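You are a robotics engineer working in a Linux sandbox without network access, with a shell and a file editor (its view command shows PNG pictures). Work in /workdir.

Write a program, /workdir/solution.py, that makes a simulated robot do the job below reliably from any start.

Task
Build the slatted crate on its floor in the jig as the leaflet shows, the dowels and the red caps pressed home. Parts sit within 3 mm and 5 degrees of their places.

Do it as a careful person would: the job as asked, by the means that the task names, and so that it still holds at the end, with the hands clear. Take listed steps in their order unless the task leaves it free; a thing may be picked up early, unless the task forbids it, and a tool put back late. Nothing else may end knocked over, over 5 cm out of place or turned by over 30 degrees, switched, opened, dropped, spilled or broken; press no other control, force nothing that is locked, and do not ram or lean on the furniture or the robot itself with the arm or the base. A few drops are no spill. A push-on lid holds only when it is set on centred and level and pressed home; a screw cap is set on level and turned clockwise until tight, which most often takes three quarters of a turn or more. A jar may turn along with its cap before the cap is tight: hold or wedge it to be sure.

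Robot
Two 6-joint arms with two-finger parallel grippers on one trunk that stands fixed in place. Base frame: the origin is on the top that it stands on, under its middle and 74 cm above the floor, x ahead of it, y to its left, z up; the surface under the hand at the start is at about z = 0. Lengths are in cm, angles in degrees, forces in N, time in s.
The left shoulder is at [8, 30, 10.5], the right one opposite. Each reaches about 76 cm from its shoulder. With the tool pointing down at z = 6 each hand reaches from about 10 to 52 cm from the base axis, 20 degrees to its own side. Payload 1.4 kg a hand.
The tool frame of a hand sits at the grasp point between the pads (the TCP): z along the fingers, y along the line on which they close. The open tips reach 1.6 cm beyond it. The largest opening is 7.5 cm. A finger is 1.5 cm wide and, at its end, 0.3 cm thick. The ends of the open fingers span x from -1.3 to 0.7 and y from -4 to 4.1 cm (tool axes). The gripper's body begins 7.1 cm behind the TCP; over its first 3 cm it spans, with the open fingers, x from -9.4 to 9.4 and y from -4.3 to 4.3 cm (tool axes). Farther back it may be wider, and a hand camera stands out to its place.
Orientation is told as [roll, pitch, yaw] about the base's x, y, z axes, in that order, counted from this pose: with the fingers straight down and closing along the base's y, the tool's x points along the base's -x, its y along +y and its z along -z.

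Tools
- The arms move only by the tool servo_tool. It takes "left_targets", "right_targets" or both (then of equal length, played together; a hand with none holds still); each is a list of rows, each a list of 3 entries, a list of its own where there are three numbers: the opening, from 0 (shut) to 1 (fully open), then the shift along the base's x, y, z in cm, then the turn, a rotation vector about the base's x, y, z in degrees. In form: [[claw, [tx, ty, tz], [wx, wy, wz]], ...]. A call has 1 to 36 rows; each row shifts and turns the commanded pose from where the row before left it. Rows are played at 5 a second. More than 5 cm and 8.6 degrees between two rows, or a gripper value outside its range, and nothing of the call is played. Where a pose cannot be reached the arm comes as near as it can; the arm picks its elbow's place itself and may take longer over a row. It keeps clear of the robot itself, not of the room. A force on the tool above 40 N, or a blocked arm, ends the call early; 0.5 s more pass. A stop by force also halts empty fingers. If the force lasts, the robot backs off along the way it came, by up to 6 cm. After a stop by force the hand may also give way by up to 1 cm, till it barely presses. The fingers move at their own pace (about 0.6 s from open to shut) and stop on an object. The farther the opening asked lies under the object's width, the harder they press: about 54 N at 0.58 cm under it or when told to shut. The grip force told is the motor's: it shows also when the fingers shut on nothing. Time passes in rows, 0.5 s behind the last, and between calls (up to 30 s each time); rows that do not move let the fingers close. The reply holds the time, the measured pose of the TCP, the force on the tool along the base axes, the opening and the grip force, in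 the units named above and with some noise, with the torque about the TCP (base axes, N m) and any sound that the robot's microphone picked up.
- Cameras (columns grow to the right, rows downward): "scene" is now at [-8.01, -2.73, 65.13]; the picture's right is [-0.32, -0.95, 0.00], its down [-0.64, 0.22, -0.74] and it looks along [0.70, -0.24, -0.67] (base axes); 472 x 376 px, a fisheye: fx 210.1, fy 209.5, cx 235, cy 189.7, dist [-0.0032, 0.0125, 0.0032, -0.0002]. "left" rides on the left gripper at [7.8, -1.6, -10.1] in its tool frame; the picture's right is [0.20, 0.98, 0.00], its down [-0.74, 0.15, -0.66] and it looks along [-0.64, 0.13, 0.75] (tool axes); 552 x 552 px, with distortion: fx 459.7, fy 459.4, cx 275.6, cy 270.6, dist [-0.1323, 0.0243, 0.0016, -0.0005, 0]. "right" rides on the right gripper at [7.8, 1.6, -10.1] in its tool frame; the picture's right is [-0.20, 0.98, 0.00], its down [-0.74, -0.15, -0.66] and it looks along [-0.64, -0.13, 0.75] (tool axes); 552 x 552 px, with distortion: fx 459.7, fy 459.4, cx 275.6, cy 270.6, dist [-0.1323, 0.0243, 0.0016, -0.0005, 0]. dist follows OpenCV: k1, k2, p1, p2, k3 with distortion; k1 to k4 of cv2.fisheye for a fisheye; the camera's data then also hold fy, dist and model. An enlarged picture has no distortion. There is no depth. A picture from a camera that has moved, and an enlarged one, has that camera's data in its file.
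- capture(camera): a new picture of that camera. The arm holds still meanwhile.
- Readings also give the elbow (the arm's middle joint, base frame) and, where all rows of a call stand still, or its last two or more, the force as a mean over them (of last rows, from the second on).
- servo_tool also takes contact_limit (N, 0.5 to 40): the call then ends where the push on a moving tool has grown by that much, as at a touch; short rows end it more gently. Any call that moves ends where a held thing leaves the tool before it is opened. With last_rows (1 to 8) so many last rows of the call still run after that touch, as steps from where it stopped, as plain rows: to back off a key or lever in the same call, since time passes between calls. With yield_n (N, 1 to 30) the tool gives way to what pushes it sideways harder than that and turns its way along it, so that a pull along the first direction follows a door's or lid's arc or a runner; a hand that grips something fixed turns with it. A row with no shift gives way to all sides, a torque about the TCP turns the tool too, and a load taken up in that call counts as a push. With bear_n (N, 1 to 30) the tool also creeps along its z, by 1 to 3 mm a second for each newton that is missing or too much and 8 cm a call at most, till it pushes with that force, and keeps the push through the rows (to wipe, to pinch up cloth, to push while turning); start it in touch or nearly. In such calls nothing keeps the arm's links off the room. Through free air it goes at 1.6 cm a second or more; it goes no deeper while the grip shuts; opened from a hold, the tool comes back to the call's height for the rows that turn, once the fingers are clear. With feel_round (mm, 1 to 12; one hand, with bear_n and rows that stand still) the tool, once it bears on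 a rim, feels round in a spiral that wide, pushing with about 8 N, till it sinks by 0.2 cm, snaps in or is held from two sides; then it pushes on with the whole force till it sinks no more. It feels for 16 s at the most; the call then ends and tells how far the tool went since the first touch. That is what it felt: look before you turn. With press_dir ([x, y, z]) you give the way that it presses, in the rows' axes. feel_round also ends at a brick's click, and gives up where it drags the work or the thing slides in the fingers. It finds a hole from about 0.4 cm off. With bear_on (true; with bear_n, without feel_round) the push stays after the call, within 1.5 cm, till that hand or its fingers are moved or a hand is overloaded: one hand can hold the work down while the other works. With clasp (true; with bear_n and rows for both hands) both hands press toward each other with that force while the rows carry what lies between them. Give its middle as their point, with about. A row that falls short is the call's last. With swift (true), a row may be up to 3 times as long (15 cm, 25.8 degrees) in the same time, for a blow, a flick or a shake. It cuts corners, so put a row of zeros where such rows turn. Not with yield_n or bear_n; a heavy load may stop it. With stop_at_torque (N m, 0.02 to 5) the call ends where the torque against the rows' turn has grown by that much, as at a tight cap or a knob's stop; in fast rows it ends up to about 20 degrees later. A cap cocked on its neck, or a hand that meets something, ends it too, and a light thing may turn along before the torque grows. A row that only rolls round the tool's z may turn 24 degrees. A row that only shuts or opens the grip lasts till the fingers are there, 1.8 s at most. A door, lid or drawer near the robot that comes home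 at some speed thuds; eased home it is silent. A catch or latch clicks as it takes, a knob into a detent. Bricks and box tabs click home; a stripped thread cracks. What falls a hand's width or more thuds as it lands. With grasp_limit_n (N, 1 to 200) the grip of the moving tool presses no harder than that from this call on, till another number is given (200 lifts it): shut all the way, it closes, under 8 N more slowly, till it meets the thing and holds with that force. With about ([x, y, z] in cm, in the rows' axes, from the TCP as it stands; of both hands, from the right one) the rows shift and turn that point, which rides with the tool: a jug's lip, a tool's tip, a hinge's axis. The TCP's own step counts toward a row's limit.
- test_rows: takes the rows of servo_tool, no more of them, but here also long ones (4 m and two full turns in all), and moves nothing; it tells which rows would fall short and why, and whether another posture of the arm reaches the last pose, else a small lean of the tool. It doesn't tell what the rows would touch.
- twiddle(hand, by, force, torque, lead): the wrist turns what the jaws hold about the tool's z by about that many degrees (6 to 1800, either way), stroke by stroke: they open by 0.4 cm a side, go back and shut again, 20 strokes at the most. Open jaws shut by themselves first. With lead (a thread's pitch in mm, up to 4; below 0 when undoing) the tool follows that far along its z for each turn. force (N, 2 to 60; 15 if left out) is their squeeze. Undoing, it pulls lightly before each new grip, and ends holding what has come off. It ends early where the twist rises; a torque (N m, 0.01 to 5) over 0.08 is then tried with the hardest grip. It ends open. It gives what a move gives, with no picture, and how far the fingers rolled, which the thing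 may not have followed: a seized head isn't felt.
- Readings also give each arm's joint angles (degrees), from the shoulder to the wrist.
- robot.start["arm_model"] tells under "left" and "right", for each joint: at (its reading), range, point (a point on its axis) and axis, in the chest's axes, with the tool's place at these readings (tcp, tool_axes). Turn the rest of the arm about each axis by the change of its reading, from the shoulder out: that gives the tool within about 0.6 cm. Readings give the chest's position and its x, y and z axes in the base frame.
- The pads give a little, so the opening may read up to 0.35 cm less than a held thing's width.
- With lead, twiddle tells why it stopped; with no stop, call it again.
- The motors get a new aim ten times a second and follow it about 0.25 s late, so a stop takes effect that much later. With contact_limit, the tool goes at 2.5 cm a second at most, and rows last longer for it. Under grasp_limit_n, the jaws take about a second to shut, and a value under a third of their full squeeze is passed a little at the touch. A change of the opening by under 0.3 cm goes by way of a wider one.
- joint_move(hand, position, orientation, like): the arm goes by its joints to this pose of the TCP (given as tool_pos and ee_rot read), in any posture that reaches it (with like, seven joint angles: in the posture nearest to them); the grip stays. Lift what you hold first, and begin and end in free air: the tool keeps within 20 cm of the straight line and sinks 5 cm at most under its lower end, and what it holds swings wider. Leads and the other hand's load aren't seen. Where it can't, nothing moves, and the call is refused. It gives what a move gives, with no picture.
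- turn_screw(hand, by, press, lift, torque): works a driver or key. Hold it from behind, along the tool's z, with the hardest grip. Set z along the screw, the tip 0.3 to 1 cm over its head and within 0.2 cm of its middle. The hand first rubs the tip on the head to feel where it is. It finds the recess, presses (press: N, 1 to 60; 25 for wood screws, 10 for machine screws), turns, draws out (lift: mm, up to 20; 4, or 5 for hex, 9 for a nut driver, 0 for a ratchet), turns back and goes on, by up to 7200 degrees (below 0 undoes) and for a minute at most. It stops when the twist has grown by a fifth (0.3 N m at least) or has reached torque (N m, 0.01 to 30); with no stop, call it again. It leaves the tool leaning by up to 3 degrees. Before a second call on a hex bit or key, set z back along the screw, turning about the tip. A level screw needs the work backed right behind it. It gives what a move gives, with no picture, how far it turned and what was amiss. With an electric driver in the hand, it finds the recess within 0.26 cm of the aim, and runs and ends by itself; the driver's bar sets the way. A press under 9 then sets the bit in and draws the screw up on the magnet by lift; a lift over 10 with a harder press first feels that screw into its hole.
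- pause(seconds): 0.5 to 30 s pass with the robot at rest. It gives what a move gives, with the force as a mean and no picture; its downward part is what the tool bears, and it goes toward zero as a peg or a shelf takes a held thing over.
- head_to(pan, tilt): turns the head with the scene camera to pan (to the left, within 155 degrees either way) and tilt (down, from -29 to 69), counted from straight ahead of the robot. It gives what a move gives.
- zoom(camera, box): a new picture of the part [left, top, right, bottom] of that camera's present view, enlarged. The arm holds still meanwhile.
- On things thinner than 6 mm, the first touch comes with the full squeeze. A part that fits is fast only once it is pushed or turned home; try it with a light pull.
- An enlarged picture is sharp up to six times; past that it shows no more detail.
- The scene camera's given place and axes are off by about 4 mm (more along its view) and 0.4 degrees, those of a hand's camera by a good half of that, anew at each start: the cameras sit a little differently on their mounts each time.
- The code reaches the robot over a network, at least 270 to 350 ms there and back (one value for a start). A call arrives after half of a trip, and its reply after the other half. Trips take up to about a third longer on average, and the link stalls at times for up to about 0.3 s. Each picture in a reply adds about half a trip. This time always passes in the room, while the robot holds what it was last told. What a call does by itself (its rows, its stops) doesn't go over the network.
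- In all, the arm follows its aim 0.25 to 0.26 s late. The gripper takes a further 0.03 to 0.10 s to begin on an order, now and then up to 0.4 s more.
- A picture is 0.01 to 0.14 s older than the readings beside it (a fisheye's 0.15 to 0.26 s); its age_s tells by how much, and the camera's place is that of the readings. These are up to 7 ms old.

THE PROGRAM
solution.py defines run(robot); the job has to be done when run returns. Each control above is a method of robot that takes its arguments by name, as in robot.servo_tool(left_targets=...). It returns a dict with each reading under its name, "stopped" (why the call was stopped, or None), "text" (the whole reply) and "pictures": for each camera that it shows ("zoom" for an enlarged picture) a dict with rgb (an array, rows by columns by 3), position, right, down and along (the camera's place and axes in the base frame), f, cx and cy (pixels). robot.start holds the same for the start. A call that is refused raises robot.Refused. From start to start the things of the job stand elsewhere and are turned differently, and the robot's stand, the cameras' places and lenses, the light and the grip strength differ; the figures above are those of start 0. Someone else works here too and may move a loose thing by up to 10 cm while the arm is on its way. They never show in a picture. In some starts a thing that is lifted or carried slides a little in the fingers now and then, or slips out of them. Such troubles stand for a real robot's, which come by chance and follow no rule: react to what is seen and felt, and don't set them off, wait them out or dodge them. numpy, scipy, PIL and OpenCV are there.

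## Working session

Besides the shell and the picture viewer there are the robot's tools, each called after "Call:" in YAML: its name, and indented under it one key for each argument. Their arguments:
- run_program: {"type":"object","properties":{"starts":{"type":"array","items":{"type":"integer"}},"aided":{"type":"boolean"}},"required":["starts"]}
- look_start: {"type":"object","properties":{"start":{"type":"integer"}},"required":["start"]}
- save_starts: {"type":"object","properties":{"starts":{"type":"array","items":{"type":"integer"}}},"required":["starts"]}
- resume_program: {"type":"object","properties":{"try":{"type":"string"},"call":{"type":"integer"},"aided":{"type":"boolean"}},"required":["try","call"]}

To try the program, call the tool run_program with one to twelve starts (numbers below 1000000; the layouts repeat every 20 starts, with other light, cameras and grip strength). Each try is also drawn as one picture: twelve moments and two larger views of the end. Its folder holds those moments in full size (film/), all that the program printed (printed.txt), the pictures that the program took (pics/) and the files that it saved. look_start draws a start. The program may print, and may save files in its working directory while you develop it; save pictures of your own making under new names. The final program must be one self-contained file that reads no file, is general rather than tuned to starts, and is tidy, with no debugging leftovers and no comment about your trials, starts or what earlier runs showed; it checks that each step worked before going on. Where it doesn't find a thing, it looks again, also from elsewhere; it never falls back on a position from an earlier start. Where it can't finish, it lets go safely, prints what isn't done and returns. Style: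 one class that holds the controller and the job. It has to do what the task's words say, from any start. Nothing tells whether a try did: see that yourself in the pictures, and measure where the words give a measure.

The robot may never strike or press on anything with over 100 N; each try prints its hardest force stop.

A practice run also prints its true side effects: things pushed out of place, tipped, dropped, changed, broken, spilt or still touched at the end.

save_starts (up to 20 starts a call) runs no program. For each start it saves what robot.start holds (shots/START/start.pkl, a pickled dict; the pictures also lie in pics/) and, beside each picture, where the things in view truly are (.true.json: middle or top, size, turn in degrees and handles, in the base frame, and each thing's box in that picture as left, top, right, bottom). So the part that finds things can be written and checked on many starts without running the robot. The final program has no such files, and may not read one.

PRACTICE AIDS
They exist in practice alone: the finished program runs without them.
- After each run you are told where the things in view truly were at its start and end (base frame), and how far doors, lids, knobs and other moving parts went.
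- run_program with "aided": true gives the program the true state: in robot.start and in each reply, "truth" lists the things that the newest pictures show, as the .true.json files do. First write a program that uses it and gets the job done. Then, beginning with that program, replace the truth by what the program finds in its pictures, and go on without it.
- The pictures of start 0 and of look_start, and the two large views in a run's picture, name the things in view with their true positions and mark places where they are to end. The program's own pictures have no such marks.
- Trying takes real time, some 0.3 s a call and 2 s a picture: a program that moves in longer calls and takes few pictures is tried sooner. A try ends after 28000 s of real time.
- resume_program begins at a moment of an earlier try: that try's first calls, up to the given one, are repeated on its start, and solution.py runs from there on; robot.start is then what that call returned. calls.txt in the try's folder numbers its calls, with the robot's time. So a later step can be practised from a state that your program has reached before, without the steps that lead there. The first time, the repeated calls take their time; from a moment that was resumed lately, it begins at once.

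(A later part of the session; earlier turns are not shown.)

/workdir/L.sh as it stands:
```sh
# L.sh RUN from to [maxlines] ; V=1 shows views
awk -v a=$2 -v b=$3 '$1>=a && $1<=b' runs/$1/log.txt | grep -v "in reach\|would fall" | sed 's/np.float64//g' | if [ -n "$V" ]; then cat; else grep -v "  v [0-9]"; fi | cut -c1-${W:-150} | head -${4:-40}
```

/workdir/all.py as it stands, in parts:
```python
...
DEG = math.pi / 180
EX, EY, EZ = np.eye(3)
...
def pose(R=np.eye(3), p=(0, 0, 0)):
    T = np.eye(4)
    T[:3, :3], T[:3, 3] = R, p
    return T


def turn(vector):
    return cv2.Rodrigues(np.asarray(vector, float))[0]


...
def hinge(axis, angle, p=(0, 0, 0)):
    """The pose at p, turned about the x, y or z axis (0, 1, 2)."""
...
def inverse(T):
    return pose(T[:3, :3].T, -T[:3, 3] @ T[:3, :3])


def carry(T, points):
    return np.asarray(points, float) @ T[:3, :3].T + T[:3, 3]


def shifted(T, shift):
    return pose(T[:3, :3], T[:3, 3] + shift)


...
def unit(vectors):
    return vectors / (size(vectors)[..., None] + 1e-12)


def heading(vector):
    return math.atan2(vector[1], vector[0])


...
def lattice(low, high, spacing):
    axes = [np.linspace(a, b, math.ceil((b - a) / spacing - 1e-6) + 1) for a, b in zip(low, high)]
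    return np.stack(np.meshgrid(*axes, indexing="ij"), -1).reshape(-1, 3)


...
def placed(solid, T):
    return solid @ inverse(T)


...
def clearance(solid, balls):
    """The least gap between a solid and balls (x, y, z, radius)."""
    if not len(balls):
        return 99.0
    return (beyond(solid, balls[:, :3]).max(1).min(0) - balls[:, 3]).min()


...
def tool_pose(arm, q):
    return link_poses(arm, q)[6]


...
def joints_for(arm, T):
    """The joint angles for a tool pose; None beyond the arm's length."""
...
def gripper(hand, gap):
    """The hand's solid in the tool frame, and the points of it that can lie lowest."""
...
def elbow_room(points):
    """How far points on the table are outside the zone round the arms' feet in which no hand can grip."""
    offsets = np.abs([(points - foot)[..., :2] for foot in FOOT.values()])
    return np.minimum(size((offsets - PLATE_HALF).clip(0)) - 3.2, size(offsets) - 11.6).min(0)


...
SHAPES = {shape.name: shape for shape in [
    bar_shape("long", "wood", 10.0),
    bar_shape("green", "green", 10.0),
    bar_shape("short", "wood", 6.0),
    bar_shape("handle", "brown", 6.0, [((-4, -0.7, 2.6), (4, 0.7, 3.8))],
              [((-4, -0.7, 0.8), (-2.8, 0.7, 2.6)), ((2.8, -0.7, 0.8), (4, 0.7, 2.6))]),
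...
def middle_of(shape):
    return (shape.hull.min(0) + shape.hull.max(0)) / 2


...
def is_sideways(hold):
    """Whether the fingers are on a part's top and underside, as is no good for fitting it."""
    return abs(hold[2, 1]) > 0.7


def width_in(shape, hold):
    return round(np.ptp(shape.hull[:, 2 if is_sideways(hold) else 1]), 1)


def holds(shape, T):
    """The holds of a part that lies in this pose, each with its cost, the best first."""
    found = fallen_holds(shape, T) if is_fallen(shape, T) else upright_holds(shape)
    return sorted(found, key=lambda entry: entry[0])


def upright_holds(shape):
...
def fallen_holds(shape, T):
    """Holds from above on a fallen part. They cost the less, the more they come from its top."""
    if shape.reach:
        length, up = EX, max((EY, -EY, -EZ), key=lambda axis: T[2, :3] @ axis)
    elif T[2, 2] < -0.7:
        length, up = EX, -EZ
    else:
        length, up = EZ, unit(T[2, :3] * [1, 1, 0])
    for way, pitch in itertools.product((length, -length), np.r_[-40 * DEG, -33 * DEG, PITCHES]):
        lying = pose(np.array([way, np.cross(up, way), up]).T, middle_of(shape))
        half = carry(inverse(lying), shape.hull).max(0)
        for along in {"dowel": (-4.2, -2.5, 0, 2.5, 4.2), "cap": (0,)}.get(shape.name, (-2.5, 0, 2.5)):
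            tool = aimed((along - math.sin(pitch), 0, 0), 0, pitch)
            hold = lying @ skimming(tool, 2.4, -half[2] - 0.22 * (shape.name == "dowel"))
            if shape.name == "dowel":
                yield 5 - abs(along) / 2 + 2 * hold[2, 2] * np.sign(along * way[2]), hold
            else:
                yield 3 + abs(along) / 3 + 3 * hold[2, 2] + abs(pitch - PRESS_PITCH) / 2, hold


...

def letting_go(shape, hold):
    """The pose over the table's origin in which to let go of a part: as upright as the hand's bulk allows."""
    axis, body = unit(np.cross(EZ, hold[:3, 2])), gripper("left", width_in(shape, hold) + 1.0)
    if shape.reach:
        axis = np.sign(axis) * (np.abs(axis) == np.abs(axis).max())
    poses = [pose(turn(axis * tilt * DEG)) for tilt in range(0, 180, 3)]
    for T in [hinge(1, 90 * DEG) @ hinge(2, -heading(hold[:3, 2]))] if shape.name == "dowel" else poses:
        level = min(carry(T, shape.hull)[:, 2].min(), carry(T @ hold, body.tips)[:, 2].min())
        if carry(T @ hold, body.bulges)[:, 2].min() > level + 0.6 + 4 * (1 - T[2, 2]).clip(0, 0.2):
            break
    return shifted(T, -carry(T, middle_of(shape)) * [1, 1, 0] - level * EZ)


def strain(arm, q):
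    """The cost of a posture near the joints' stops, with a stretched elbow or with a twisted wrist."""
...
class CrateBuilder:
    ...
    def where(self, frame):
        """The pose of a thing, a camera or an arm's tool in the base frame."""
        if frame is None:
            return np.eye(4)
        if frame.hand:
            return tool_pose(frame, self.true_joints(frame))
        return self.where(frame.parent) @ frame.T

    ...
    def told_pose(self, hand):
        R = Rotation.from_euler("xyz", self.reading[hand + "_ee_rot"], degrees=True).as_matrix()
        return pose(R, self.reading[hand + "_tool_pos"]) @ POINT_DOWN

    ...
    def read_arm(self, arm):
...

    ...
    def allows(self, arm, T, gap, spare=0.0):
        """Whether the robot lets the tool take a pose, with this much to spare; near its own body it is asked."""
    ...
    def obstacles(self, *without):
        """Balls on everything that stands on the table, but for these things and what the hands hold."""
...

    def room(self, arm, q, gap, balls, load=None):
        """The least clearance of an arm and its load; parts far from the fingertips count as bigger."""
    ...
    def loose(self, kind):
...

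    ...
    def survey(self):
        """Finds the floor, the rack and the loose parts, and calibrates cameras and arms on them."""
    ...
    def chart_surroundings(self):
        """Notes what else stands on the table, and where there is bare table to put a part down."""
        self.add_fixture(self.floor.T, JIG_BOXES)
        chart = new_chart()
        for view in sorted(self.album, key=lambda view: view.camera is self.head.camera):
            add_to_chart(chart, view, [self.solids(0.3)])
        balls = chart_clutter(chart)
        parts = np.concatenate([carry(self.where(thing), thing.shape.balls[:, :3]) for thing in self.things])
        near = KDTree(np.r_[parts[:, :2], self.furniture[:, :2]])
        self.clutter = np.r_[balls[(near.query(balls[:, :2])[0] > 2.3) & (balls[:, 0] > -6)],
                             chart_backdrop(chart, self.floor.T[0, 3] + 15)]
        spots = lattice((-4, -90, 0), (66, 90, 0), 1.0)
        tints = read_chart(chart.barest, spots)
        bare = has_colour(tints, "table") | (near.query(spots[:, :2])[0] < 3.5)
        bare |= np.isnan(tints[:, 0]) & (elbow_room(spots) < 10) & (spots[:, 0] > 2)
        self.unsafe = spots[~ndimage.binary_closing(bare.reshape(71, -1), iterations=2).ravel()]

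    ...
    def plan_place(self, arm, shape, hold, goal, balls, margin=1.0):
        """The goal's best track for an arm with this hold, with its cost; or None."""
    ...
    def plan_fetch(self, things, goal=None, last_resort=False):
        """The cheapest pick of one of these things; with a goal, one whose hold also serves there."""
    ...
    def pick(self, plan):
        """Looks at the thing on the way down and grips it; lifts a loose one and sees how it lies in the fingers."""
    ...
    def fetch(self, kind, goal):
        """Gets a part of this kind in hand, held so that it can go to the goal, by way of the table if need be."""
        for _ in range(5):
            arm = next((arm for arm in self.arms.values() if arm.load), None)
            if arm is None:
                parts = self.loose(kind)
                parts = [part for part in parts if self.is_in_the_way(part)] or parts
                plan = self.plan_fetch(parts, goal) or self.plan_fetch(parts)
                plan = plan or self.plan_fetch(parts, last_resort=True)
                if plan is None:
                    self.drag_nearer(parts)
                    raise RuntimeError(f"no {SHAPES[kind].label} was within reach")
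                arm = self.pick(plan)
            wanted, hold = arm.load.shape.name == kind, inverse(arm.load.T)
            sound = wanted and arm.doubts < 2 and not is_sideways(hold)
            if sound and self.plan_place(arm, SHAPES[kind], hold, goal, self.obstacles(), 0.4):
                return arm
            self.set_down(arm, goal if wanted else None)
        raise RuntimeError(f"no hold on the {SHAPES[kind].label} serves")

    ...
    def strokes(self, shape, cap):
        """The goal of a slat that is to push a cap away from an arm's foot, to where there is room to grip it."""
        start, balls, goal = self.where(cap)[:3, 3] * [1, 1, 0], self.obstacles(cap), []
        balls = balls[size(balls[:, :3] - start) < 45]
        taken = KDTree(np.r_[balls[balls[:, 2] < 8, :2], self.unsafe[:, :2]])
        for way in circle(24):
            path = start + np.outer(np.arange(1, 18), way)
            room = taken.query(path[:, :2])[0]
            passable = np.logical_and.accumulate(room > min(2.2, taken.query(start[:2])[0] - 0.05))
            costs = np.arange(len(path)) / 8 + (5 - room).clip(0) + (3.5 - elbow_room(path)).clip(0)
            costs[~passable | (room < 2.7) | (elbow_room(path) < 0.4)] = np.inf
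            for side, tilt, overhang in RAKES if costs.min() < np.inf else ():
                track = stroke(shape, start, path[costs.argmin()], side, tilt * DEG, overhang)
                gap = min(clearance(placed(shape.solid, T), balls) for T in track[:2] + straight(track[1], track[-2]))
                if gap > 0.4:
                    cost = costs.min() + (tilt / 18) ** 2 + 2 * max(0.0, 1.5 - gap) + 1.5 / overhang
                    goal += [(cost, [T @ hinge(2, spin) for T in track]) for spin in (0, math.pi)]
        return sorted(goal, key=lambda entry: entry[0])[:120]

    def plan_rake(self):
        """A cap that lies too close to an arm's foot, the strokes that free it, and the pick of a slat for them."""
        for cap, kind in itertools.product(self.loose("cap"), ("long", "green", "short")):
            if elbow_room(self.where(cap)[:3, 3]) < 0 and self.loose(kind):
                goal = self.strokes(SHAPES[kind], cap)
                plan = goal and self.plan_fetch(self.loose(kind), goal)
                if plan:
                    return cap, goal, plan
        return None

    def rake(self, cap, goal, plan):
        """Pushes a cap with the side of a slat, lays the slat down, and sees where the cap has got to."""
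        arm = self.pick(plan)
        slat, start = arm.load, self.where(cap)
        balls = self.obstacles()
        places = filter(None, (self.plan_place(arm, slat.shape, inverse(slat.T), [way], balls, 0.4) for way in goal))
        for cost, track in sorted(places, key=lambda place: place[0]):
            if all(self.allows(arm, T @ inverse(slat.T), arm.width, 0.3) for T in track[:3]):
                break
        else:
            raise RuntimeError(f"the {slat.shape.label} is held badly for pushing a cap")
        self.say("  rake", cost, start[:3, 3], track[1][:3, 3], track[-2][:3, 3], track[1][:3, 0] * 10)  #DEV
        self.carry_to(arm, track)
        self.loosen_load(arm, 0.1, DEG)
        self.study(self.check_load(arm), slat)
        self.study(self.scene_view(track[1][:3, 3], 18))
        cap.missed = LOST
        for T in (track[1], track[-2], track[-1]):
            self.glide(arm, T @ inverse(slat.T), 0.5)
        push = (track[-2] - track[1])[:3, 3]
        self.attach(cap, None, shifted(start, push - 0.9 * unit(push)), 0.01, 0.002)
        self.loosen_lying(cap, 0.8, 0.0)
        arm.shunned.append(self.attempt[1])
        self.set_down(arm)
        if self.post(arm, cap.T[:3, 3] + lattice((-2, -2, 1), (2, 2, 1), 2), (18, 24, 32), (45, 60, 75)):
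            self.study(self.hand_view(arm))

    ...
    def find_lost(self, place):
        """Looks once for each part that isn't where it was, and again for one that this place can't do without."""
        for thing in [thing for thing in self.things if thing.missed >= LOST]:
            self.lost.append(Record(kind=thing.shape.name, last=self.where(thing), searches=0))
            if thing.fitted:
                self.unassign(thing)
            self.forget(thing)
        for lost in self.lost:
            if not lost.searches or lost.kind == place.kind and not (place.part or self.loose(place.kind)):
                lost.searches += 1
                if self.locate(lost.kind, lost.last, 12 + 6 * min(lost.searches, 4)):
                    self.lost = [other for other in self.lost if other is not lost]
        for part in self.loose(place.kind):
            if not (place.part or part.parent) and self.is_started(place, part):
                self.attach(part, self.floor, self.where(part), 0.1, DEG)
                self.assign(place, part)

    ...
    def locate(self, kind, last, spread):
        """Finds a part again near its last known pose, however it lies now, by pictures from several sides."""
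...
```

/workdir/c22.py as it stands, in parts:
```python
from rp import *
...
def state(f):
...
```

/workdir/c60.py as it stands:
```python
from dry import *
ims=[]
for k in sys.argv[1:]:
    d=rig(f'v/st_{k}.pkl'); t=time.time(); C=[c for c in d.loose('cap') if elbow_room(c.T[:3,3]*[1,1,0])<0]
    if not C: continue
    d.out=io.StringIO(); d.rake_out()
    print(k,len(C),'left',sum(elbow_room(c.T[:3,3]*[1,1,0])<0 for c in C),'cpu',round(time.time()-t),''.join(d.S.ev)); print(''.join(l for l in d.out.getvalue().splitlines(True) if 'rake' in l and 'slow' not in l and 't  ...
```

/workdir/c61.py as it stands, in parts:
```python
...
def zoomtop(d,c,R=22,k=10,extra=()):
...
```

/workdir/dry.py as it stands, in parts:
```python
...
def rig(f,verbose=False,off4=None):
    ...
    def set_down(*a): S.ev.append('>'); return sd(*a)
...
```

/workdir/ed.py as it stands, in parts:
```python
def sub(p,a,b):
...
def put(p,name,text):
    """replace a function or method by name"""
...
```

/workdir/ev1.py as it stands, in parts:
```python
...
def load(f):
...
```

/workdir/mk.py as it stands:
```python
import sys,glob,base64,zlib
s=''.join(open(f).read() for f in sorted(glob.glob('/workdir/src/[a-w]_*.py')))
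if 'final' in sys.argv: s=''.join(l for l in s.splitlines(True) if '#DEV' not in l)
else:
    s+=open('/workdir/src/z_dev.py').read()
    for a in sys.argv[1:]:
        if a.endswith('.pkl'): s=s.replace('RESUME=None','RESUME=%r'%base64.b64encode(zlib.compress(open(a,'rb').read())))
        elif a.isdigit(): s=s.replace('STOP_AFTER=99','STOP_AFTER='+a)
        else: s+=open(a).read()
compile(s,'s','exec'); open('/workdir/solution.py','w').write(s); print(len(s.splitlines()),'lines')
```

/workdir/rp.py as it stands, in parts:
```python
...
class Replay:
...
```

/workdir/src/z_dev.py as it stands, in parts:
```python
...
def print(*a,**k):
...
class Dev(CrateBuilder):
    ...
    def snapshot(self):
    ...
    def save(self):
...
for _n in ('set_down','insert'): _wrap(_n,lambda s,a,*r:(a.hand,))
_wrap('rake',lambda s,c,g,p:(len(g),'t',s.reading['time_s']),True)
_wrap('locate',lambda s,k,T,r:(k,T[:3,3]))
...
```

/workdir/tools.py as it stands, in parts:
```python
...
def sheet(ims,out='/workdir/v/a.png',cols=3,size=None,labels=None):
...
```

```bash
cd /workdir && python - <<'EOF'
from ed import *
sub('n_',"cost = costs.min() + (tilt / 18) ** 2 + 2 * max(0.0, 1.5 - gap) + 1.5 / overhang","cost = costs.min() + (tilt / 18) ** 2 + 1 / gap + 1.5 / overhang")
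EOF
cat > c70.py <<'EOF'
from c61 import *
np.set_printoptions(precision=1,suppress=True,linewidth=200)
d=rig('v/st_603.pkl'); cap=[c for c in d.loose('cap') if elbow_room(c.T[:3,3]*[1,1,0])<0][0]
for kind in ('long','short'):
    G=d.strokes(SHAPES[kind],cap); print(kind,len(G))
    for c,tr in G[::2][:14]:
        o=[]
        for arm in d.arms.values():
            P=[(cc+p[0],h[0,3]) for cc,h in holds(SHAPES[kind],np.eye(4)) for sp in (0,math.pi) for p in [d.plan_place(arm,SHAPES[kind],h,[(c,[T@hinge(2,sp) for T in tr])],d.obstacles())] if p]
            o.append((arm.hand,len(P),np.round(min(P),1) if P else None))
        print(round(c,1),tr[1][:3,3],(tr[-2]-tr[1])[:2,3],tr[1][:3,0]*10,o)
sheet([zoomtop(d,cap.T[:3,3]+[4,0,0],R=30)],cols=1,size=600,labels=['603'])
EOF
python c70.py
```

```text
long 6
5.3 [ -9.2 -17.9   1.8] [12.9  0. ] [-10.   -0.    0.5] [('left', 0, None), ('right', 33, array([11.3,  3.8]))]
5.5 [ -9.  -17.9   2.8] [12.9  0. ] [-9.9 -0.   1.4] [('left', 0, None), ('right', 36, array([11.7,  3.8]))]
5.9 [ -8.7 -17.9   4. ] [12.9  0. ] [-9.7 -0.   2.4] [('left', 0, None), ('right', 38, array([12.5,  3.8]))]
short 6
5.3 [ -5.2 -17.9   1.6] [12.9  0. ] [-10.   -0.    0.5] [('left', 0, None), ('right', 0, None)]
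5.5 [ -5.1 -17.9   2.3] [12.9  0. ] [-9.9 -0.   1.4] [('left', 0, None), ('right', 0, None)]
5.9 [ -4.8 -17.9   3.1] [12.9  0. ] [-9.7 -0.   2.4] [('left', 0, None), ('right', 0, None)]
```

View /workdir/v/a.png

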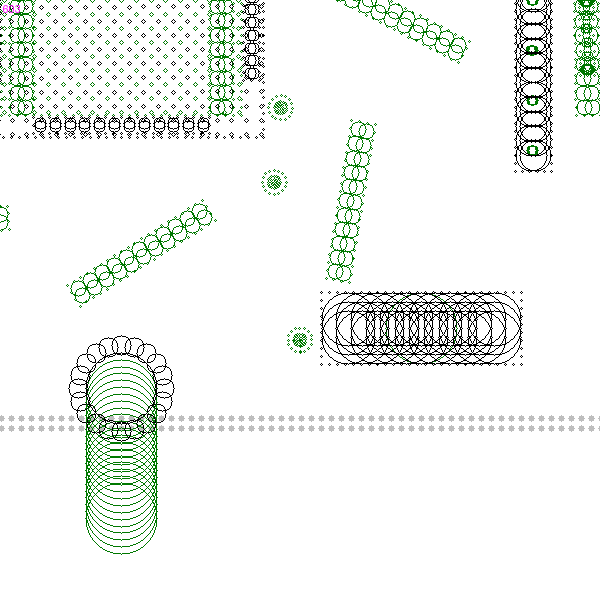

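```bash
cd /workdir && ls runs/030_start615/film | head -20; W=200 sh L.sh 030_start615 1125 1150 14; python - <<'EOF'
from PIL import Image
import glob
f=sorted(glob.glob('/workdir/runs/030_start615/film/*'))
ims=[Image.open(x).convert('RGB') for x in f[-3:]]
print([i.size for i in ims])
W=sum(600 for i in ims); o=Image.new('RGB',(1200,450))
for k,i in enumerate(ims[-2:]): o.paste(i.resize((600,450)),(600*k,0))
o.save('/workdir/v/a.png')
EOF
```

```text
00_0s.png
01_49s.png
02_132s.png
03_222s.png
04_343s.png
05_534s.png
06_812s.png
07_1003s.png
08_1235s.png
09_1520s.png
10_2095s.png
11_2389s.png
1140    ! ['heard: thud, thud, thud, thud', 'stopped in row 12 (right hand): the held thing left the tool; the commanded pose is now the measured one']
1140 SETBACK the right arm stopped (stopped in row 12 (right hand): the held thing left the tool; the commanded pose is now the measured one) @ fit deliver bring carry_to travel go_along follow play
1143 fit [('cap', [2], 9.6)] === t 1698.1 real 2183
1144 locate cap [ 27.2 -11.5  15.8]
[(640, 400), (640, 400), (640, 400)]
```

View /workdir/v/a.png

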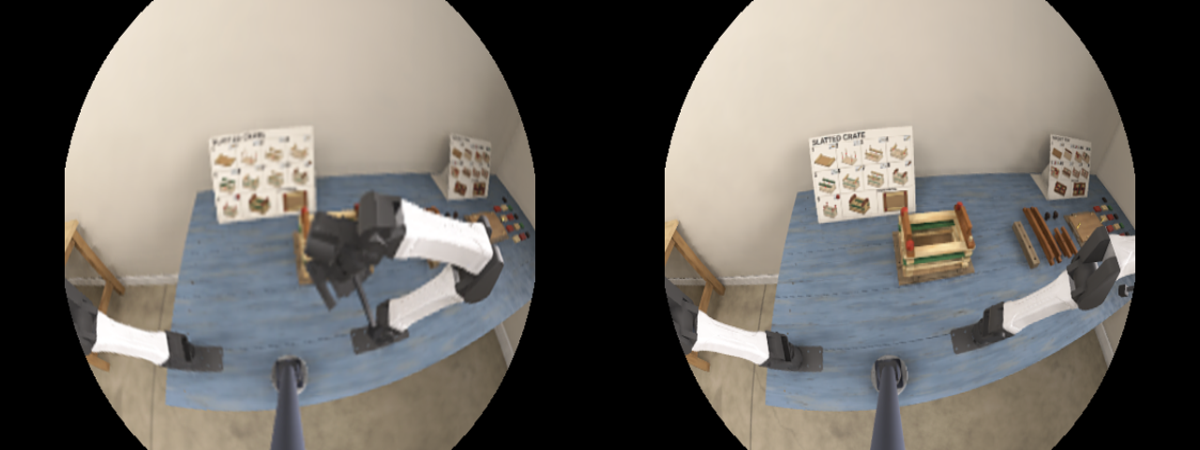

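```bash
cd /workdir && for f in runs/01[89]_*/log.txt runs/02[0-7]_*/log.txt runs/030_*/log.txt; do grep -A4 "SETBACK.*\(left the tool\|slipped\)" $f | grep "SETBACK\|locate " | sed 's/the commanded pose.*one) @//; s/SETBACK the//; s/arm stopped (stopped//; s/ fit deliver//; s/go_along follow play//; s/the held thing left the tool;//' | paste - - | sed "s|^|$(echo $f | cut -c6-17) |" | cut -c1-190; done; ls -d runs/01[89]_* runs/02[0-7]_* runs/030_* | wc -l
```

```text
018_start204 1409  left  in row 25 (left hand):   recover free_hand set_down travel follow play	1412 locate cap [35.8 44.7  4.9]
018_start208 283  left  in row 11 (left hand):   fit_bar fetch pick glide follow play	286 locate long [15.2 60.6  5.6]
018_start208 298  left  in row 11 (left hand):   fit_bar fetch pick glide follow play	301 locate long [15.  60.5  5.7]
018_start218 492  left  in row 7 (left hand):   recover free_hand set_down travel follow play	495 locate long [46.2  8.9 18.4]
022_start314 163  left  in row 24 (left hand):   bring travel 	166 locate dowel [29.3 30.   4.2]
022_start314 433  left  in row 14 (left hand):   bring travel 	436 locate long [34.5 42.6 14.1]
027_start501 414  left  in row 11 (left hand):   fetch pick glide follow play	417 locate long [23.8 60.   6.6]
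027_start503 123  left  in row 12 (left hand):   rake_out rake pick glide follow play	126 locate long [30.2 50.7  7.1]
027_start503 143  left  in row 8 (left hand):   rake_out rake carry_to travel 	146 locate long [38.5 15.9  7.4]
030_start614 712  left  in row 7 (left hand):   bring carry_to travel 	716 locate short [ 12.8 -18.9   6.5]
030_start615 1140  right  in row 12 (right hand):   bring carry_to travel 	1144 locate cap [ 27.2 -11.5  15.8]
62
```

```bash
cd /workdir && cat > c71.py <<'EOF'
from c22 import *
np.set_printoptions(precision=1,suppress=True,linewidth=200)
for run,n,hand in (('030_start615',1140,'right'),('030_start614',712,'left')):
    d=state(f'runs/{run}/state{n}.pkl'); L=pickle.load(open(f'runs/{run}/log.pkl','rb')); arm=d.arms[hand]
    d.reading=[x[3] for x in L[:n] if 'left_tool_pos' in x[3]][-1]; d.read_arm(arm); C=d.told_pose(hand); B=d.obstacles(); print(run,d.floor.T[:3,3],arm.gap,L[n][3][hand+'_finger_gap'],L[n][3][hand+'_wrist_force'])
    for k,x in enumerate(L[n][2][hand+'_targets'][:15]):
        C=pose(turn(np.array(x[2])*DEG)@C[:3,:3],C[:3,3]+x[1]); q=joints_for(arm.told,C)+arm.offset; T=tool_pose(arm,q)@arm.load.T
        print(k+1,T[:3,3],round(clearance(placed(arm.load.shape.solid,T),B),1),round(d.room(arm,q,2.4,B),1),end=' | ')
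    print()
EOF
python c71.py; W=200 sh L.sh 030_start615 1120 1139 8
```

```text
030_start615 [ 35.2 -20.1   2.8] 2.25 0.0 [1.7, 1.2, 2.8]
1 [ 17.6 -21.    7. ] 6.4 1.3 | 2 [ 18.3 -20.3   7.9] 6.0 2.2 | 3 [ 19.5 -19.3   9.4] 7.0 3.7 | 4 [ 21.  -17.8  11.1] 5.3 4.1 | 5 [ 22.8 -16.1  12.9] 3.7 4.1 | 6 [ 24.3 -14.6  14.4] 3.2 3.3 | 7 [ 25.3 -13.4  15.3] 3.1 3.7 | 8 [ 26.  -12.7  15.9] 2.4 3.4 | 9 [ 26.3 -12.3  16.1] 2.5 3.5 | 10 [ 26.9 -11.9  15.9] 2.3 3.2 | 11 [ 28.  -11.1  15.4] 1.7 2.5 | 12 [ 28.9 -10.4  15. ] 0.9 1.4 | 13 [ 29.3 -10.1  14.8] 0.6 1.0 | 14 [ 29.3 -10.1  14.8] 0.6 1.0 | 15 [ 29.3 -10.1  14.8] 0.6 1.0 | 1121   home [None, (0.4), None] [-0.   0.4 -0.3] [ 0.1  0.4 -0.2]
1121 fit [('cap', [2], 9.6)] === t 1655.9 real 2140
1124 pick right cap [ 17.2 -21.2   0. ] cost 1.0 gap 4.4 at [-0.2 -0.   2.1] pitch/roll [10. -0.] q [ 33. -22. 146.  47.  92.  20.]Traceback (most recent call last):
  File "/workdir/c71.py", line 9, in <module>
    print()
    ~~~~~^^
  File "/workdir/src/z_dev.py", line 10, in print
    if not str(a[0]).startswith('Setback'): _print(*a,**k)
               ~^^^
IndexError: tuple index out of range
```

```bash
cd /workdir && W=170 sh L.sh 030_start615 1144 1400 40; W=220 sh L.sh 030_start615 970 990 10
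```

```text
1144 locate cap [ 27.2 -11.5  15.8]
1158 pick right cap [ 49.3 -11.8   0.1] cost 1.9 gap 3.5999999999999996 at [-0.3  0.2  2.2] pitch/roll [20.  0.] q [ 24.  46.  65.  59. 106.  55.]
1174     v load [(0.63), (0.84)]
1174 insert right
1175   settled [0.1 0.1 0.4]
1178     v load [(0.73), (0.79)]
1178   line_up [ 0.5 -0.4  0.4] [ 0.1 -0.3  0. ]
1180   feed [ 0.2 -0.3 -0.3] [-1.0, -1.1, 1.7]
1181   entered 2 [ 1.  -0.2 -5.3]
1183   press 12 False 0.19 [-0.3 -0.7 -1.7] [0.0, 1.0, 7.1]
1184    ! ['heard: snap']
1184   press 17 True 0.19 [-0.6 -0.8 -3.1] [-3.3, -1.6, 14.2]
1188     v load [(0.69), (0.69)]
1188   upright [0.2 0.4]
1194   home [(0.54), (0.6), None] [ 0.1  0.1 -0.3] [ 0.1  0.2 -0.3]
1194 locate cap [ 27.2 -11.5  15.8]
1210 fit [('cap', [3], 9.6)] === t 1870.4 real 2412
1210 locate cap [ 27.2 -11.5  15.8]
1226 fit [('cap', [3], 9.6)] === t 1938.1 real 2480
1227 locate cap [ 27.2 -11.5  15.8]
1243 fit [('cap', [3], 9.6)] === t 1998.6 real 2557
1244 locate cap [ 27.2 -11.5  15.8]
1258 fit [('cap', [3], 9.6)] === t 2058.2 real 2620
1259 locate cap [ 27.2 -11.5  15.8]
1273 fit [('cap', [3], 9.6)] === t 2120.1 real 2681
1274 locate cap [ 27.2 -11.5  15.8]
1288 fit [('cap', [3], 9.6)] === t 2182.9 real 2749
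1289 locate cap [ 27.2 -11.5  15.8]
1303 fit [('cap', [3], 9.6)] === t 2244.5 real 2817
1304 locate cap [ 27.2 -11.5  15.8]
1318 fit [('cap', [3], 9.6)] === t 2305.8 real 2886
1319 locate cap [ 27.2 -11.5  15.8]
973   home [(0.7), (0.58), (0.54)] [-0.2 -0.3 -0.1] [-0.1  0.1 -0. ]
973 fit [('handle', [1, 3], 8.0)] === t 1408.6 real 1769
973 pick right handle [ 58.5 -60.8   0.8] cost 13.1 gap 7.0 at [-6.6 -0.2  1.7] pitch/roll [39.3 10. ] q [-39.  54.  55.  49.  56. -68.]
982 set_down right
984 SETBACK there is no clear path for the right arm @ fit deliver fetch set_down carry_to travel
985 fit [('handle', [1, 3], 8.0)] === t 1442.7 real 1800
986 set_down right
```

```bash
cd /workdir && cat > e1.py <<'EOF'
from ed import *
put('e_','letting_go','''def letting_go(shape, hold):
    """The pose over the table's origin in which to let go of a part: as near to lying as the hand's bulk allows."""
    axis, body = unit(np.cross(EZ, hold[:3, 2])), gripper("left", width_in(shape, hold) + 1.0)
    if shape.reach:
        axis = np.sign(axis) * (np.abs(axis) == np.abs(axis).max())
    poses = [pose(turn(axis * tilt * DEG)) for tilt in range(0, 180, 3)]
    if shape.name == "dowel":
        poses = [hinge(1, tilt * DEG) @ hinge(2, -heading(hold[:3, 2])) for tilt in (90, *range(-90, 0, 3))]
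    for T in poses:
        level = min(carry(T, shape.hull)[:, 2].min(), carry(T @ hold, body.tips)[:, 2].min())
        if carry(T @ hold, body.bulges)[:, 2].min() > level + 0.6 + 4 * (1 - T[2, 2]).clip(0, 0.2):
            break
    return shifted(T, -carry(T, middle_of(shape)) * [1, 1, 0] - level * EZ)
''')
sub('e_','''        for along in {"dowel": (-4.2, -2.5, 0, 2.5, 4.2), "cap": (0,)}.get(shape.name, (-2.5, 0, 2.5)):
''','''        offsets = {"dowel": (2.5, 4.2), "cap": ()}.get(shape.name, (2.5, shape.reach))
        for along in (0, *offsets, *np.negative(offsets)):
''')
sub('n_','sound = wanted and arm.doubts < 2 and not is_sideways(hold)','sound = wanted and (arm.doubts < 2 or kind == "dowel") and not is_sideways(hold)')
put('n_','plan_rake','''    def plan_rake(self):
        """A cap that lies too close to an arm's foot, a kind of slat, and the strokes with which it frees the cap.

        A slat that needn't change hands first is preferred.
        """
        balls, best = self.obstacles(), None
        for cap, kind in itertools.product(self.loose("cap"), ("long", "green", "short")):
            if elbow_room(self.where(cap)[:3, 3]) < 0 and self.loose(kind):
                goal = self.strokes(SHAPES[kind], cap)
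                if goal and self.plan_fetch(self.loose(kind), goal):
                    return cap, kind, goal
                if not best and any(self.plan_place(arm, SHAPES[kind], hold, goal, balls)
                                    for arm in self.arms.values() for _, hold in upright_holds(SHAPES[kind])):
                    best = cap, kind, goal
        return best
''')
sub('n_','''    def rake(self, cap, goal, plan):
        """Pushes a cap with the side of a slat, lays the slat down, and sees where the cap has got to."""
        arm = self.pick(plan)
''','''    def rake(self, cap, kind, goal):
        """Pushes a cap with a slat, lays the slat down, and sees where the cap has got to."""
        arm = self.fetch(kind, goal)
''')
sub('z_',"lambda s,c,g,p:(len(g),","lambda s,c,p,g:(len(g),")
sub('o_','''        """Looks once for each part that isn't where it was, and again for one that this place can't do without."""''',
'''        """Looks for each part that isn't where it was; for one that this place can't do without, all over the table."""''')
sub('o_','''            if not lost.searches or lost.kind == place.kind and not (place.part or self.loose(place.kind)):
                lost.searches += 1
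                if self.locate(lost.kind, lost.last, 12 + 6 * min(lost.searches, 4)):
''','''            if lost.searches < 2 or lost.kind == place.kind and not (place.part or self.loose(place.kind)):
                around = [lost.last] * 3 + [pose(p=(28, y, 0)) for y in (0, 45, -45)]
                lost.searches += 1
                if self.locate(lost.kind, around[lost.searches % 6 - 1], 12 + 6 * min(lost.searches, 3)):
''')
EOF
python e1.py; python mk.py; (timeout 500 python c60.py 601 603 604 606 3 > o1.txt 2>&1 & timeout 500 python c60.py 608 609 612 614 619 > o2.txt 2>&1; wait); cat o1.txt o2.txt | grep -v "^0 pick" | cut -c1-200
```

```text
2868 lines
601 1 left 0 cpu 8 ??? RAKE[??? Ll7??????>]
0   rake 6.637542110223875 [11.8 20.7  0. ] [22.7 24.   3.6] [22.7 17.1  3.6] [ 9.8 -0.   2.1]
Traceback (most recent call last):
  File "/workdir/dry.py", line 32, in rake
    try: rk(cap,g,p)
         ~~^^^^^^^^^
  File "/workdir/src/z_dev.py", line 74, in g
    t=time.time(); r=f(self,*a,**k)
                     ~^^^^^^^^^^^^^
  File "/workdir/all.py", line 2212, in rake
    arm = self.fetch(kind, goal)
  File "/workdir/all.py", line 2112, in fetch
    raise RuntimeError(f"no hold on the {SHAPES[kind].label} serves")
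RuntimeError: no hold on the long slat serves
Traceback (most recent call last):
  File "/workdir/dry.py", line 32, in rake
    try: rk(cap,g,p)
         ~~^^^^^^^^^
  File "/workdir/src/z_dev.py", line 74, in g
    t=time.time(); r=f(self,*a,**k)
                     ~^^^^^^^^^^^^^
  File "/workdir/all.py", line 2212, in rake
    arm = self.fetch(kind, goal)
  File "/workdir/all.py", line 2112, in fetch
    raise RuntimeError(f"no hold on the {SHAPES[kind].label} serves")
RuntimeError: no hold on the long slat serves

During handling of the above exception, another exception occurred:

Traceback (most recent call last):
  File "/workdir/c60.py", line 6, in <module>
    d.out=io.StringIO(); d.rake_out()
                         ~~~~~~~~~~^^
  File "/workdir/all.py", line 2245, in rake_out
    self.rake(*work)
    ~~~~~~~~~^^^^^^^
  File "/workdir/dry.py", line 33, in rake
    except Exception as e: S.ev.append(repr(e)); traceback.print_exc(); raise KeyboardInterrupt
                                                                        ^^^^^^^^^^^^^^^^^^^^^^^
KeyboardInterrupt
608 2 left 0 cpu 23  RAKE[ Ll8???>] RAKE[ Ll5???>]
0   rake 7.538602552343137 [10.8 18.9  0. ] [20.3 14.   5.6] [14.   7.8  5.6] [-6.6  6.6 -3.7]
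0   rake 3.9353782203175145 [15.8 29.5  0. ] [24.3 35.2  4.2] [26.9 25.6  4.2] [-9.3 -2.5 -2.6]
609 1 left 0 cpu 7  RAKE[ Ll6???>]
0   rake 5.417209111204976 [13.9 28.1  0. ] [23.6 24.8  4.2] [23.6 42.7  4.2] [-9.7  0.  -2.6]
612 2 left 0 cpu 40  RAKE[ Rl5???>] RAKE[ Rl5???>]
0   rake 3.9067682489503133 [ 15.5 -23.7   0. ] [ 24.  -29.4   4.2] [ 25.5 -23.7   4.2] [-9.3  2.5 -2.6]
0   rake 4.2211870982461885 [ 14.8 -36.9   0. ] [ 24.5 -33.6   4.2] [ 24.5 -42.5   4.2] [-9.7  0.  -2.6]
614 1 left 0 cpu 4  RAKE[ Ll6???>]
0   rake 4.707483164557435 [13.3 32.4  0. ] [23.  29.1  4.2] [23.  44.   4.2] [9.7 0.  2.6]
619 1 left 0 cpu 8  RAKE[ Ll10???>]
0   rake 8.824730877526548 [12.8 24.4  0. ] [23.2 27.7  3.6] [23.2 19.8  3.6] [ 9.8 -0.   2.1]
```

```bash
cd /workdir && sed -n 1,75p src/d_map.py; cat > c72.py <<'EOF'
from c61 import *
d=rig('v/st_603.pkl'); cap=[c for c in d.loose('cap') if elbow_room(c.T[:3,3]*[1,1,0])<0][0]
d.things=[t for t in d.things if t is cap or t is d.floor]
for x in (16,14,12,10,8,6,4,2,0,-2,-4):
    o=[]
    for y in (-13,-14,-15,-16,-17,-18,-19,-21):
        cap.T=pose(p=(x,y,0)); p=d.plan_fetch([cap]); o.append(('  -- ' if p is None else f'{p.arm.hand[0]}{p.cost:4.1f}')+('*' if elbow_room(cap.T[:3,3])<0 else ' '))
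    print(f'{x:3d}',*o)
EOF
timeout 550 python c72.py
```

```text
# ---------------------------------------------------------------- the chart of the table
# A chart is a grid over the table, level with the tops of lying slats. Each cell holds
# its tint in the newest picture, and the tint of all that came nearest to the table's.

CELL = 0.15
CHART_LOW, CHART_HIGH = np.array([-15.0, -99]), np.array([75.0, 99])


def tint(rgb):
    """Warmth (red against blue), greenness and brightness, all as logarithms."""
    red, green, blue = np.moveaxis(np.log(rgb + np.float32(6)), -1, 0)
    return np.stack([red - blue, 2 * green - red - blue, green], -1)


def table_tint(views):
    """The tint of the table, the coolest wide surface in these pictures."""
    tints = []
    for view in views:
        points = lattice((0, -70, 0), (66, 70, 0), 2.0)
        uv = project(view, points)
        shown = in_frame(view, uv)
        uv = uv[shown][~hidden(view.screen, view.T[:3, 3], points[shown])]
        tints += list(tint(sample(view.rgb, uv[None])[0])) if len(uv) else []
    tints = np.array(tints)
    return np.median(tints[tints[:, 0] < np.percentile(tints[:, 0], 15) + 0.25], 0)


def tint_off_table(view, rgb):
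    """Tint counted from the table's; what is nearly overexposed gets back the warmth it lost."""
    return tint(rgb) - view.camera.table + np.clip(rgb[..., :1] / 25 - 9, 0, 1) * [0.3, 0, 0]


def has_colour(tints, colour):
    warm, green, bright = np.moveaxis(tints, -1, 0)
    if colour == "table":
        return (warm < 0.27) & (np.abs(green) < 0.3)
    if colour == "wood":
        return (warm + np.clip(bright, 0, 0.4) / 3 > 0.33) & (np.abs(green - 0.15) < 0.3) & (warm - green - bright < 0.8)
    if colour == "green":
        return green > 0.42
    if colour == "brown":
        return (warm > 0.6) & (green > -0.3 * warm) & (green < 0.3) & (warm - green - bright > 0.8)
    return (warm > 0.8) & (green < -0.3 * warm)


def new_chart():
    grid = np.zeros(np.round((CHART_HIGH - CHART_LOW) / CELL).astype(int), np.float32)
    unseen = np.dstack([grid + np.nan] * 3)
    return Record(tint=unseen, barest=unseen.copy(), holes=grid, rods=grid.copy())


def cell_points(cells, height=0.0):
    return np.concatenate([CHART_LOW + CELL * cells, np.full(cells.shape[:-1] + (1,), height)], -1)


def read_chart(layer, points):
    cells = np.clip(np.round((points[..., :2] - CHART_LOW) / CELL).astype(int), 0, np.array(layer.shape[:2]) - 1)
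    return layer[cells[..., 0], cells[..., 1]]


def disc(radius):
    return cv2.getStructuringElement(cv2.MORPH_ELLIPSE, (2 * round(radius / CELL) + 1,) * 2)


def hole_score(grey):
    """How well a slat's hole, dark in a lighter face, fits at each cell."""
    grey = cv2.GaussianBlur(np.log(grey + 8), (0, 0), 0.7)
    gx, gy = cv2.Sobel(grey, -1, 1, 0) / 8, cv2.Sobel(grey, -1, 0, 1) / 8
    norm = np.hypot(gx, gy) + 0.035
    y, x = np.mgrid[-6:7, -6:7].astype(np.float32)
    radius = np.hypot(x, y) + 1e-6
    ring = np.exp(-0.5 * ((radius - 0.5 / CELL) / 0.6) ** 2)
    ring /= ring.sum() * radius
    return cv2.filter2D(gx / norm, -1, ring * x) + cv2.filter2D(gy / norm, -1, ring * y)
 16 l 0.0  l 0.0  l 0.1  r 0.2  r 0.2  r 0.2  r 0.2  r 0.2 
 14 l 0.1  l 0.1  l 0.1  l 0.2  r 0.2  r 0.2  r 0.3  r 0.2 
 12 l 0.1  l 0.1  l 0.1  l 0.1  r 0.2  r 0.2* r 0.2* r 0.9*
 10 l 0.1  l 0.1  l 0.1  l 0.2  r 0.2* r 0.9* r 0.9*   -- *
  8 l 0.1  l 0.1  l 0.1  r 0.3  l 1.0* r 2.6*   -- *   -- *
  6 l 0.1  l 0.1  l 0.1  r 0.2  r 0.9* l 3.1*   -- *   -- *
  4 l 0.1  l 0.1  l 0.1  r 0.2  r 1.7*   -- *   -- *   -- *
  2 l 0.3  r 0.3  r 0.2  r 0.2  r 0.2* r 1.7* r 1.7*   -- *
  0 r 0.5  r 0.4  r 0.2  r 0.2  r 0.2  r 0.2* r 0.3*   -- *
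 -2 r 1.1  r 0.5  r 0.4  r 0.3  r 0.2  r 0.2  r 0.3  r 0.3 
 -4 r 0.9  r 0.3  r 0.2  r 0.2  r 0.2  r 0.2  r 0.2  r 0.2 
```

```bash
cd /workdir && python - <<'EOF'
from ed import *
sub('m_','spots = lattice((-4, -90, 0), (66, 90, 0), 1.0)','spots = lattice((-10, -90, 0), (66, 90, 0), 1.0)')
sub('m_','bare.reshape(71, -1)','bare.reshape(-1, 181)')
sub('m_','(spots[:, 0] > 2)','(spots[:, 0] > -6)')
EOF
cat grab.py | head -30; cat lib2.py | head -12; cat > c73.py <<'EOF'
from c61 import *
ims=[]
for k in sys.argv[1:]:
    R=Replay('030_start'+k); d=Dev(R,io.StringIO()); d.checkpoint=lambda:None; d.save=lambda:None
    try: d.survey()
    except End as e: print('diverged',e); continue
    open(f'v/st_{k}.pkl','wb').write(d.snapshot()); ims.append(top(d))
sheet(ims,cols=2,size=570,labels=sys.argv[1:])
EOF
timeout 500 python c73.py 603 614
```

```text
# grab.py RUN... : replays with the run's own code and saves the state at the first find_in_hand calls of each step
import sys,re,types,importlib.util
from rp import *
def own(run):
    m=types.ModuleType('solution'); sys.modules['solution']=m; exec(compile(open(rundir(run)+'/solution.py').read(),'sol','exec'),m.__dict__); return m
def resume(m,run,n):
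    r=Replay(run); d=m.Dev(r,io.StringIO()); d.restore(open(r.d+f'/state{n}.pkl','rb').read()); m.Dev.checkpoint=m.Dev.save=lambda s:None
    if any(l.startswith(f'{n} rake') for l in open(r.d+'/log.txt')):
        while r.L[n][1]=='test_rows': n-=1
    r.k=d.n=n; r.p=d.npic=sum(len(e[3]['pictures']) for e in r.L[1:n+1]); d.survey=lambda:None; return r,d
if __name__=='__main__':
  for run in sys.argv[1:]:
    lines=open(rundir(run)+'/log.txt').read().split('\n'); m=own(run); starts=[]; cur=None
    for l in lines:
        if re.match(r'\d+ (fit|rake) ',l): cur=int(l.split()[0])
        if ('  in hand' in l or '  likeliest' in l) and cur not in starts: starts.append(cur)
    for n in starts[:4]:
        r,d=resume(m,run,n); c=[0]
        def g(d,arm,views):
            c[0]+=1
            pickle.dump((run,d.n,arm.hand,[v.n for v in views],d.snapshot()),open(f'ev/{run}_{d.n}_{c[0]}.pkl','wb')); print(run,n,d.n,arm.load.shape.name)
            raise End
        m.Dev.find_in_hand=g
        try: d.build()
        except End as e:
            if not c[0]: print(run,n,'diverged',e)
import os
os.environ['OMP_NUM_THREADS']='1'; os.environ['OPENBLAS_NUM_THREADS']='1'
from tools import *
import time
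open('/workdir/all.py','w').write(''.join(open(_f).read() for _f in sorted(glob.glob('/workdir/src/[a-w]_*.py'))))
exec(compile(open('/workdir/all.py').read(),'/workdir/all.py','exec'))
from scipy.optimize import least_squares
def draw(view,fits,k=2,gain=1.0):
    im=cv2.resize(np.clip(view.rgb*gain,0,255).astype(np.uint8),None,fx=k,fy=k,interpolation=cv2.INTER_CUBIC)
    for Y,f in fits:
        uv=(pixels(view,carry(Y@small(f.step),f.marks[:,:3]))+.5)*k-.5
        for p,h in zip(uv,f.hits): cv2.circle(im,tuple(int(round(c*8)) for c in np.clip(p,-9999,9999)),9,(0,255,0) if h>0.3 else (255,0,0),-1,cv2.LINE_AA,3)Traceback (most recent call last):
  File "/workdir/c73.py", line 7, in <module>
    open(f'v/st_{k}.pkl','wb').write(d.snapshot()); ims.append(top(d))
                                     ~~~~~~~~~~^^
  File "/workdir/src/z_dev.py", line 45, in snapshot
    s=pickle.dumps(d); self.head.wide_view=w
_pickle.PicklingError: Can't pickle <function <lambda> at 0x7f43c6a32de0>: attribute lookup <lambda> on __main__ failed
```

```bash
cd /workdir && sed -i 's/d.checkpoint=lambda:None; d.save=lambda:None/Dev.checkpoint=Dev.save=lambda s:None/' c73.py && timeout 550 python c73.py 603 614 615 619
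```

```text
(no output)
```

View /workdir/v/a.png

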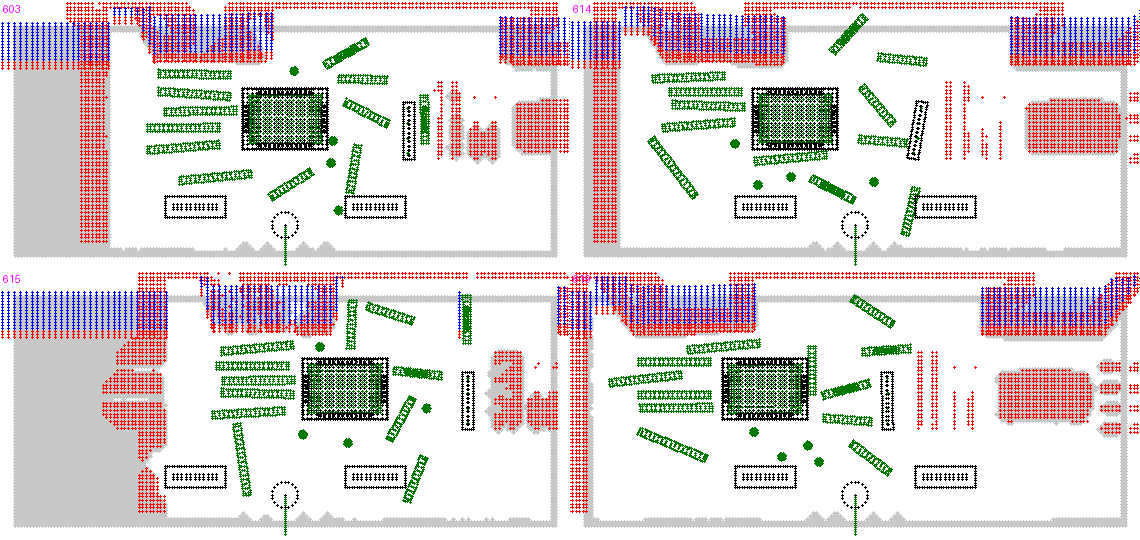

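```bash
cd /workdir && sed -i 's/^sheet.*//' c70.py && python c70.py; timeout 500 python c60.py 603 2>&1 | tail -5 | cut -c1-200
```

```text
long 10
4.8 [ 18.4 -17.9   4. ] [-8.9  0. ] [9.7 0.  2.4] [('left', 7, array([15.1,  5.5])), ('right', 50, array([10.6,  1.8]))]
4.9 [ 18.7 -17.9   2.8] [-8.9  0. ] [9.9 0.  1.4] [('left', 10, array([13.2,  1.7])), ('right', 50, array([10.3,  1.8]))]
5.3 [ -9.2 -17.9   1.8] [12.9  0. ] [-10.   -0.    0.5] [('left', 0, None), ('right', 33, array([11.3,  3.8]))]
5.5 [ -9.  -17.9   2.8] [12.9  0. ] [-9.9 -0.   1.4] [('left', 0, None), ('right', 36, array([11.7,  3.8]))]
5.9 [ -8.7 -17.9   4. ] [12.9  0. ] [-9.7 -0.   2.4] [('left', 0, None), ('right', 38, array([12.5,  3.8]))]
short 10
4.8 [ 14.5 -17.9   3.1] [-8.9  0. ] [9.7 0.  2.4] [('left', 0, None), ('right', 7, array([13.2,  5.8]))]
4.9 [ 14.7 -17.9   2.3] [-8.9  0. ] [9.9 0.  1.4] [('left', 1, array([15.8,  5.7])), ('right', 7, array([12.9,  5.8]))]
5.3 [ -5.2 -17.9   1.6] [12.9  0. ] [-10.   -0.    0.5] [('left', 0, None), ('right', 0, None)]
5.5 [ -5.1 -17.9   2.3] [12.9  0. ] [-9.9 -0.   1.4] [('left', 0, None), ('right', 0, None)]
5.9 [ -4.8 -17.9   3.1] [12.9  0. ] [-9.7 -0.   2.4] [('left', 0, None), ('right', 0, None)]
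603 1 left 0 cpu 11  RAKE[ Ll14???>]
0 pick left long [32.4 33.7  0.8] cost 13.8 gap 4.4 at [-1.7  0.   1.3] pitch/roll [20.  0.] q [ -8.   6. 122.  49. 110.  82.]
0   rake 12.459632693703538 [  4.8 -17.9   0. ] [ 18.7 -17.9   2.8] [  9.8 -17.9   2.8] [-9.9  0.  -1.4]
```

```bash
cd /workdir && cat > e1.py <<'EOF'
from ed import *
put('n_','plan_rake','''    def plan_rake(self):
        """A cap that lies too close to an arm's foot, the strokes that free it, and the pick of a slat for them."""
        for cap, kind in itertools.product(self.loose("cap"), ("long", "green", "short")):
            if elbow_room(self.where(cap)[:3, 3]) < 0 and self.loose(kind):
                goal = self.strokes(SHAPES[kind], cap)
                plan = goal and self.plan_fetch(self.loose(kind), goal)
                if plan:
                    return cap, goal, plan
        return None
''')
sub('n_','''    def rake(self, cap, kind, goal):''','''    def rake(self, cap, goal, plan):''')
sub('n_','''        arm = self.fetch(kind, goal)
''','''        arm = self.pick(plan)
''')
sub('z_',"lambda s,c,p,g:(len(g),","lambda s,c,g,p:(len(g),")
EOF
python e1.py; cat > c74.py <<'EOF'
from dry import *
np.set_printoptions(precision=1,suppress=True,linewidth=200)
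for k in ('603','614'):
    d=rig(f'v/st_{k}.pkl'); arm=d.pick(d.plan_fetch(d.loose('dowel'))); h=inverse(arm.load.T); T=letting_go(arm.load.shape,h); print(T[:3,2]*10,T[:3,3],(T@h)[:3,2]*10); t=time.time()
    th=arm.load
    try: d.set_down(arm); print('down',th.T[:3,3],round(time.time()-t))
    except RuntimeError as e: print(e)
d=state('runs/030_start614/state787.pkl'); d.ask=lambda *a,**k:{'text':''}
s=[t for t in d.loose('short') if t.T[0,3]<10]; print(s[0].T)
for lr in (False,True):
    p=d.plan_fetch(s,last_resort=lr); print(p and (p.cost,p.arm.hand,p.grasp[:3,3],p.grasp[:3,2]*10))
EOF
python c74.py
```

```text
[-7.8  0.   6.3] [4.8 0.  0.3] [ 8.7 -0.  -4.9]
down [ 15.  -67.8   0.3] 0
[-7.8  0.   6.3] [4.8 0.  0.3] [ 8.7 -0.  -4.8]
down [ 16.8 -67.5   0.3] 0
[[ -1.   -0.    0.1   6.5]
 [  0.1  -0.    1.  -19.2]
 [  0.    1.    0.    1.2]
 [  0.    0.    0.    1. ]]
(np.float64(5.279807001645366), 'right', array([ 12.4, -19.7,   2. ]), array([  0.5,   0.1, -10. ]))
(np.float64(5.279807001645366), 'right', array([ 12.4, -19.7,   2. ]), array([  0.5,   0.1, -10. ]))
```

```bash
cd /workdir && python mk.py 0
```

```text
2862 lines
```

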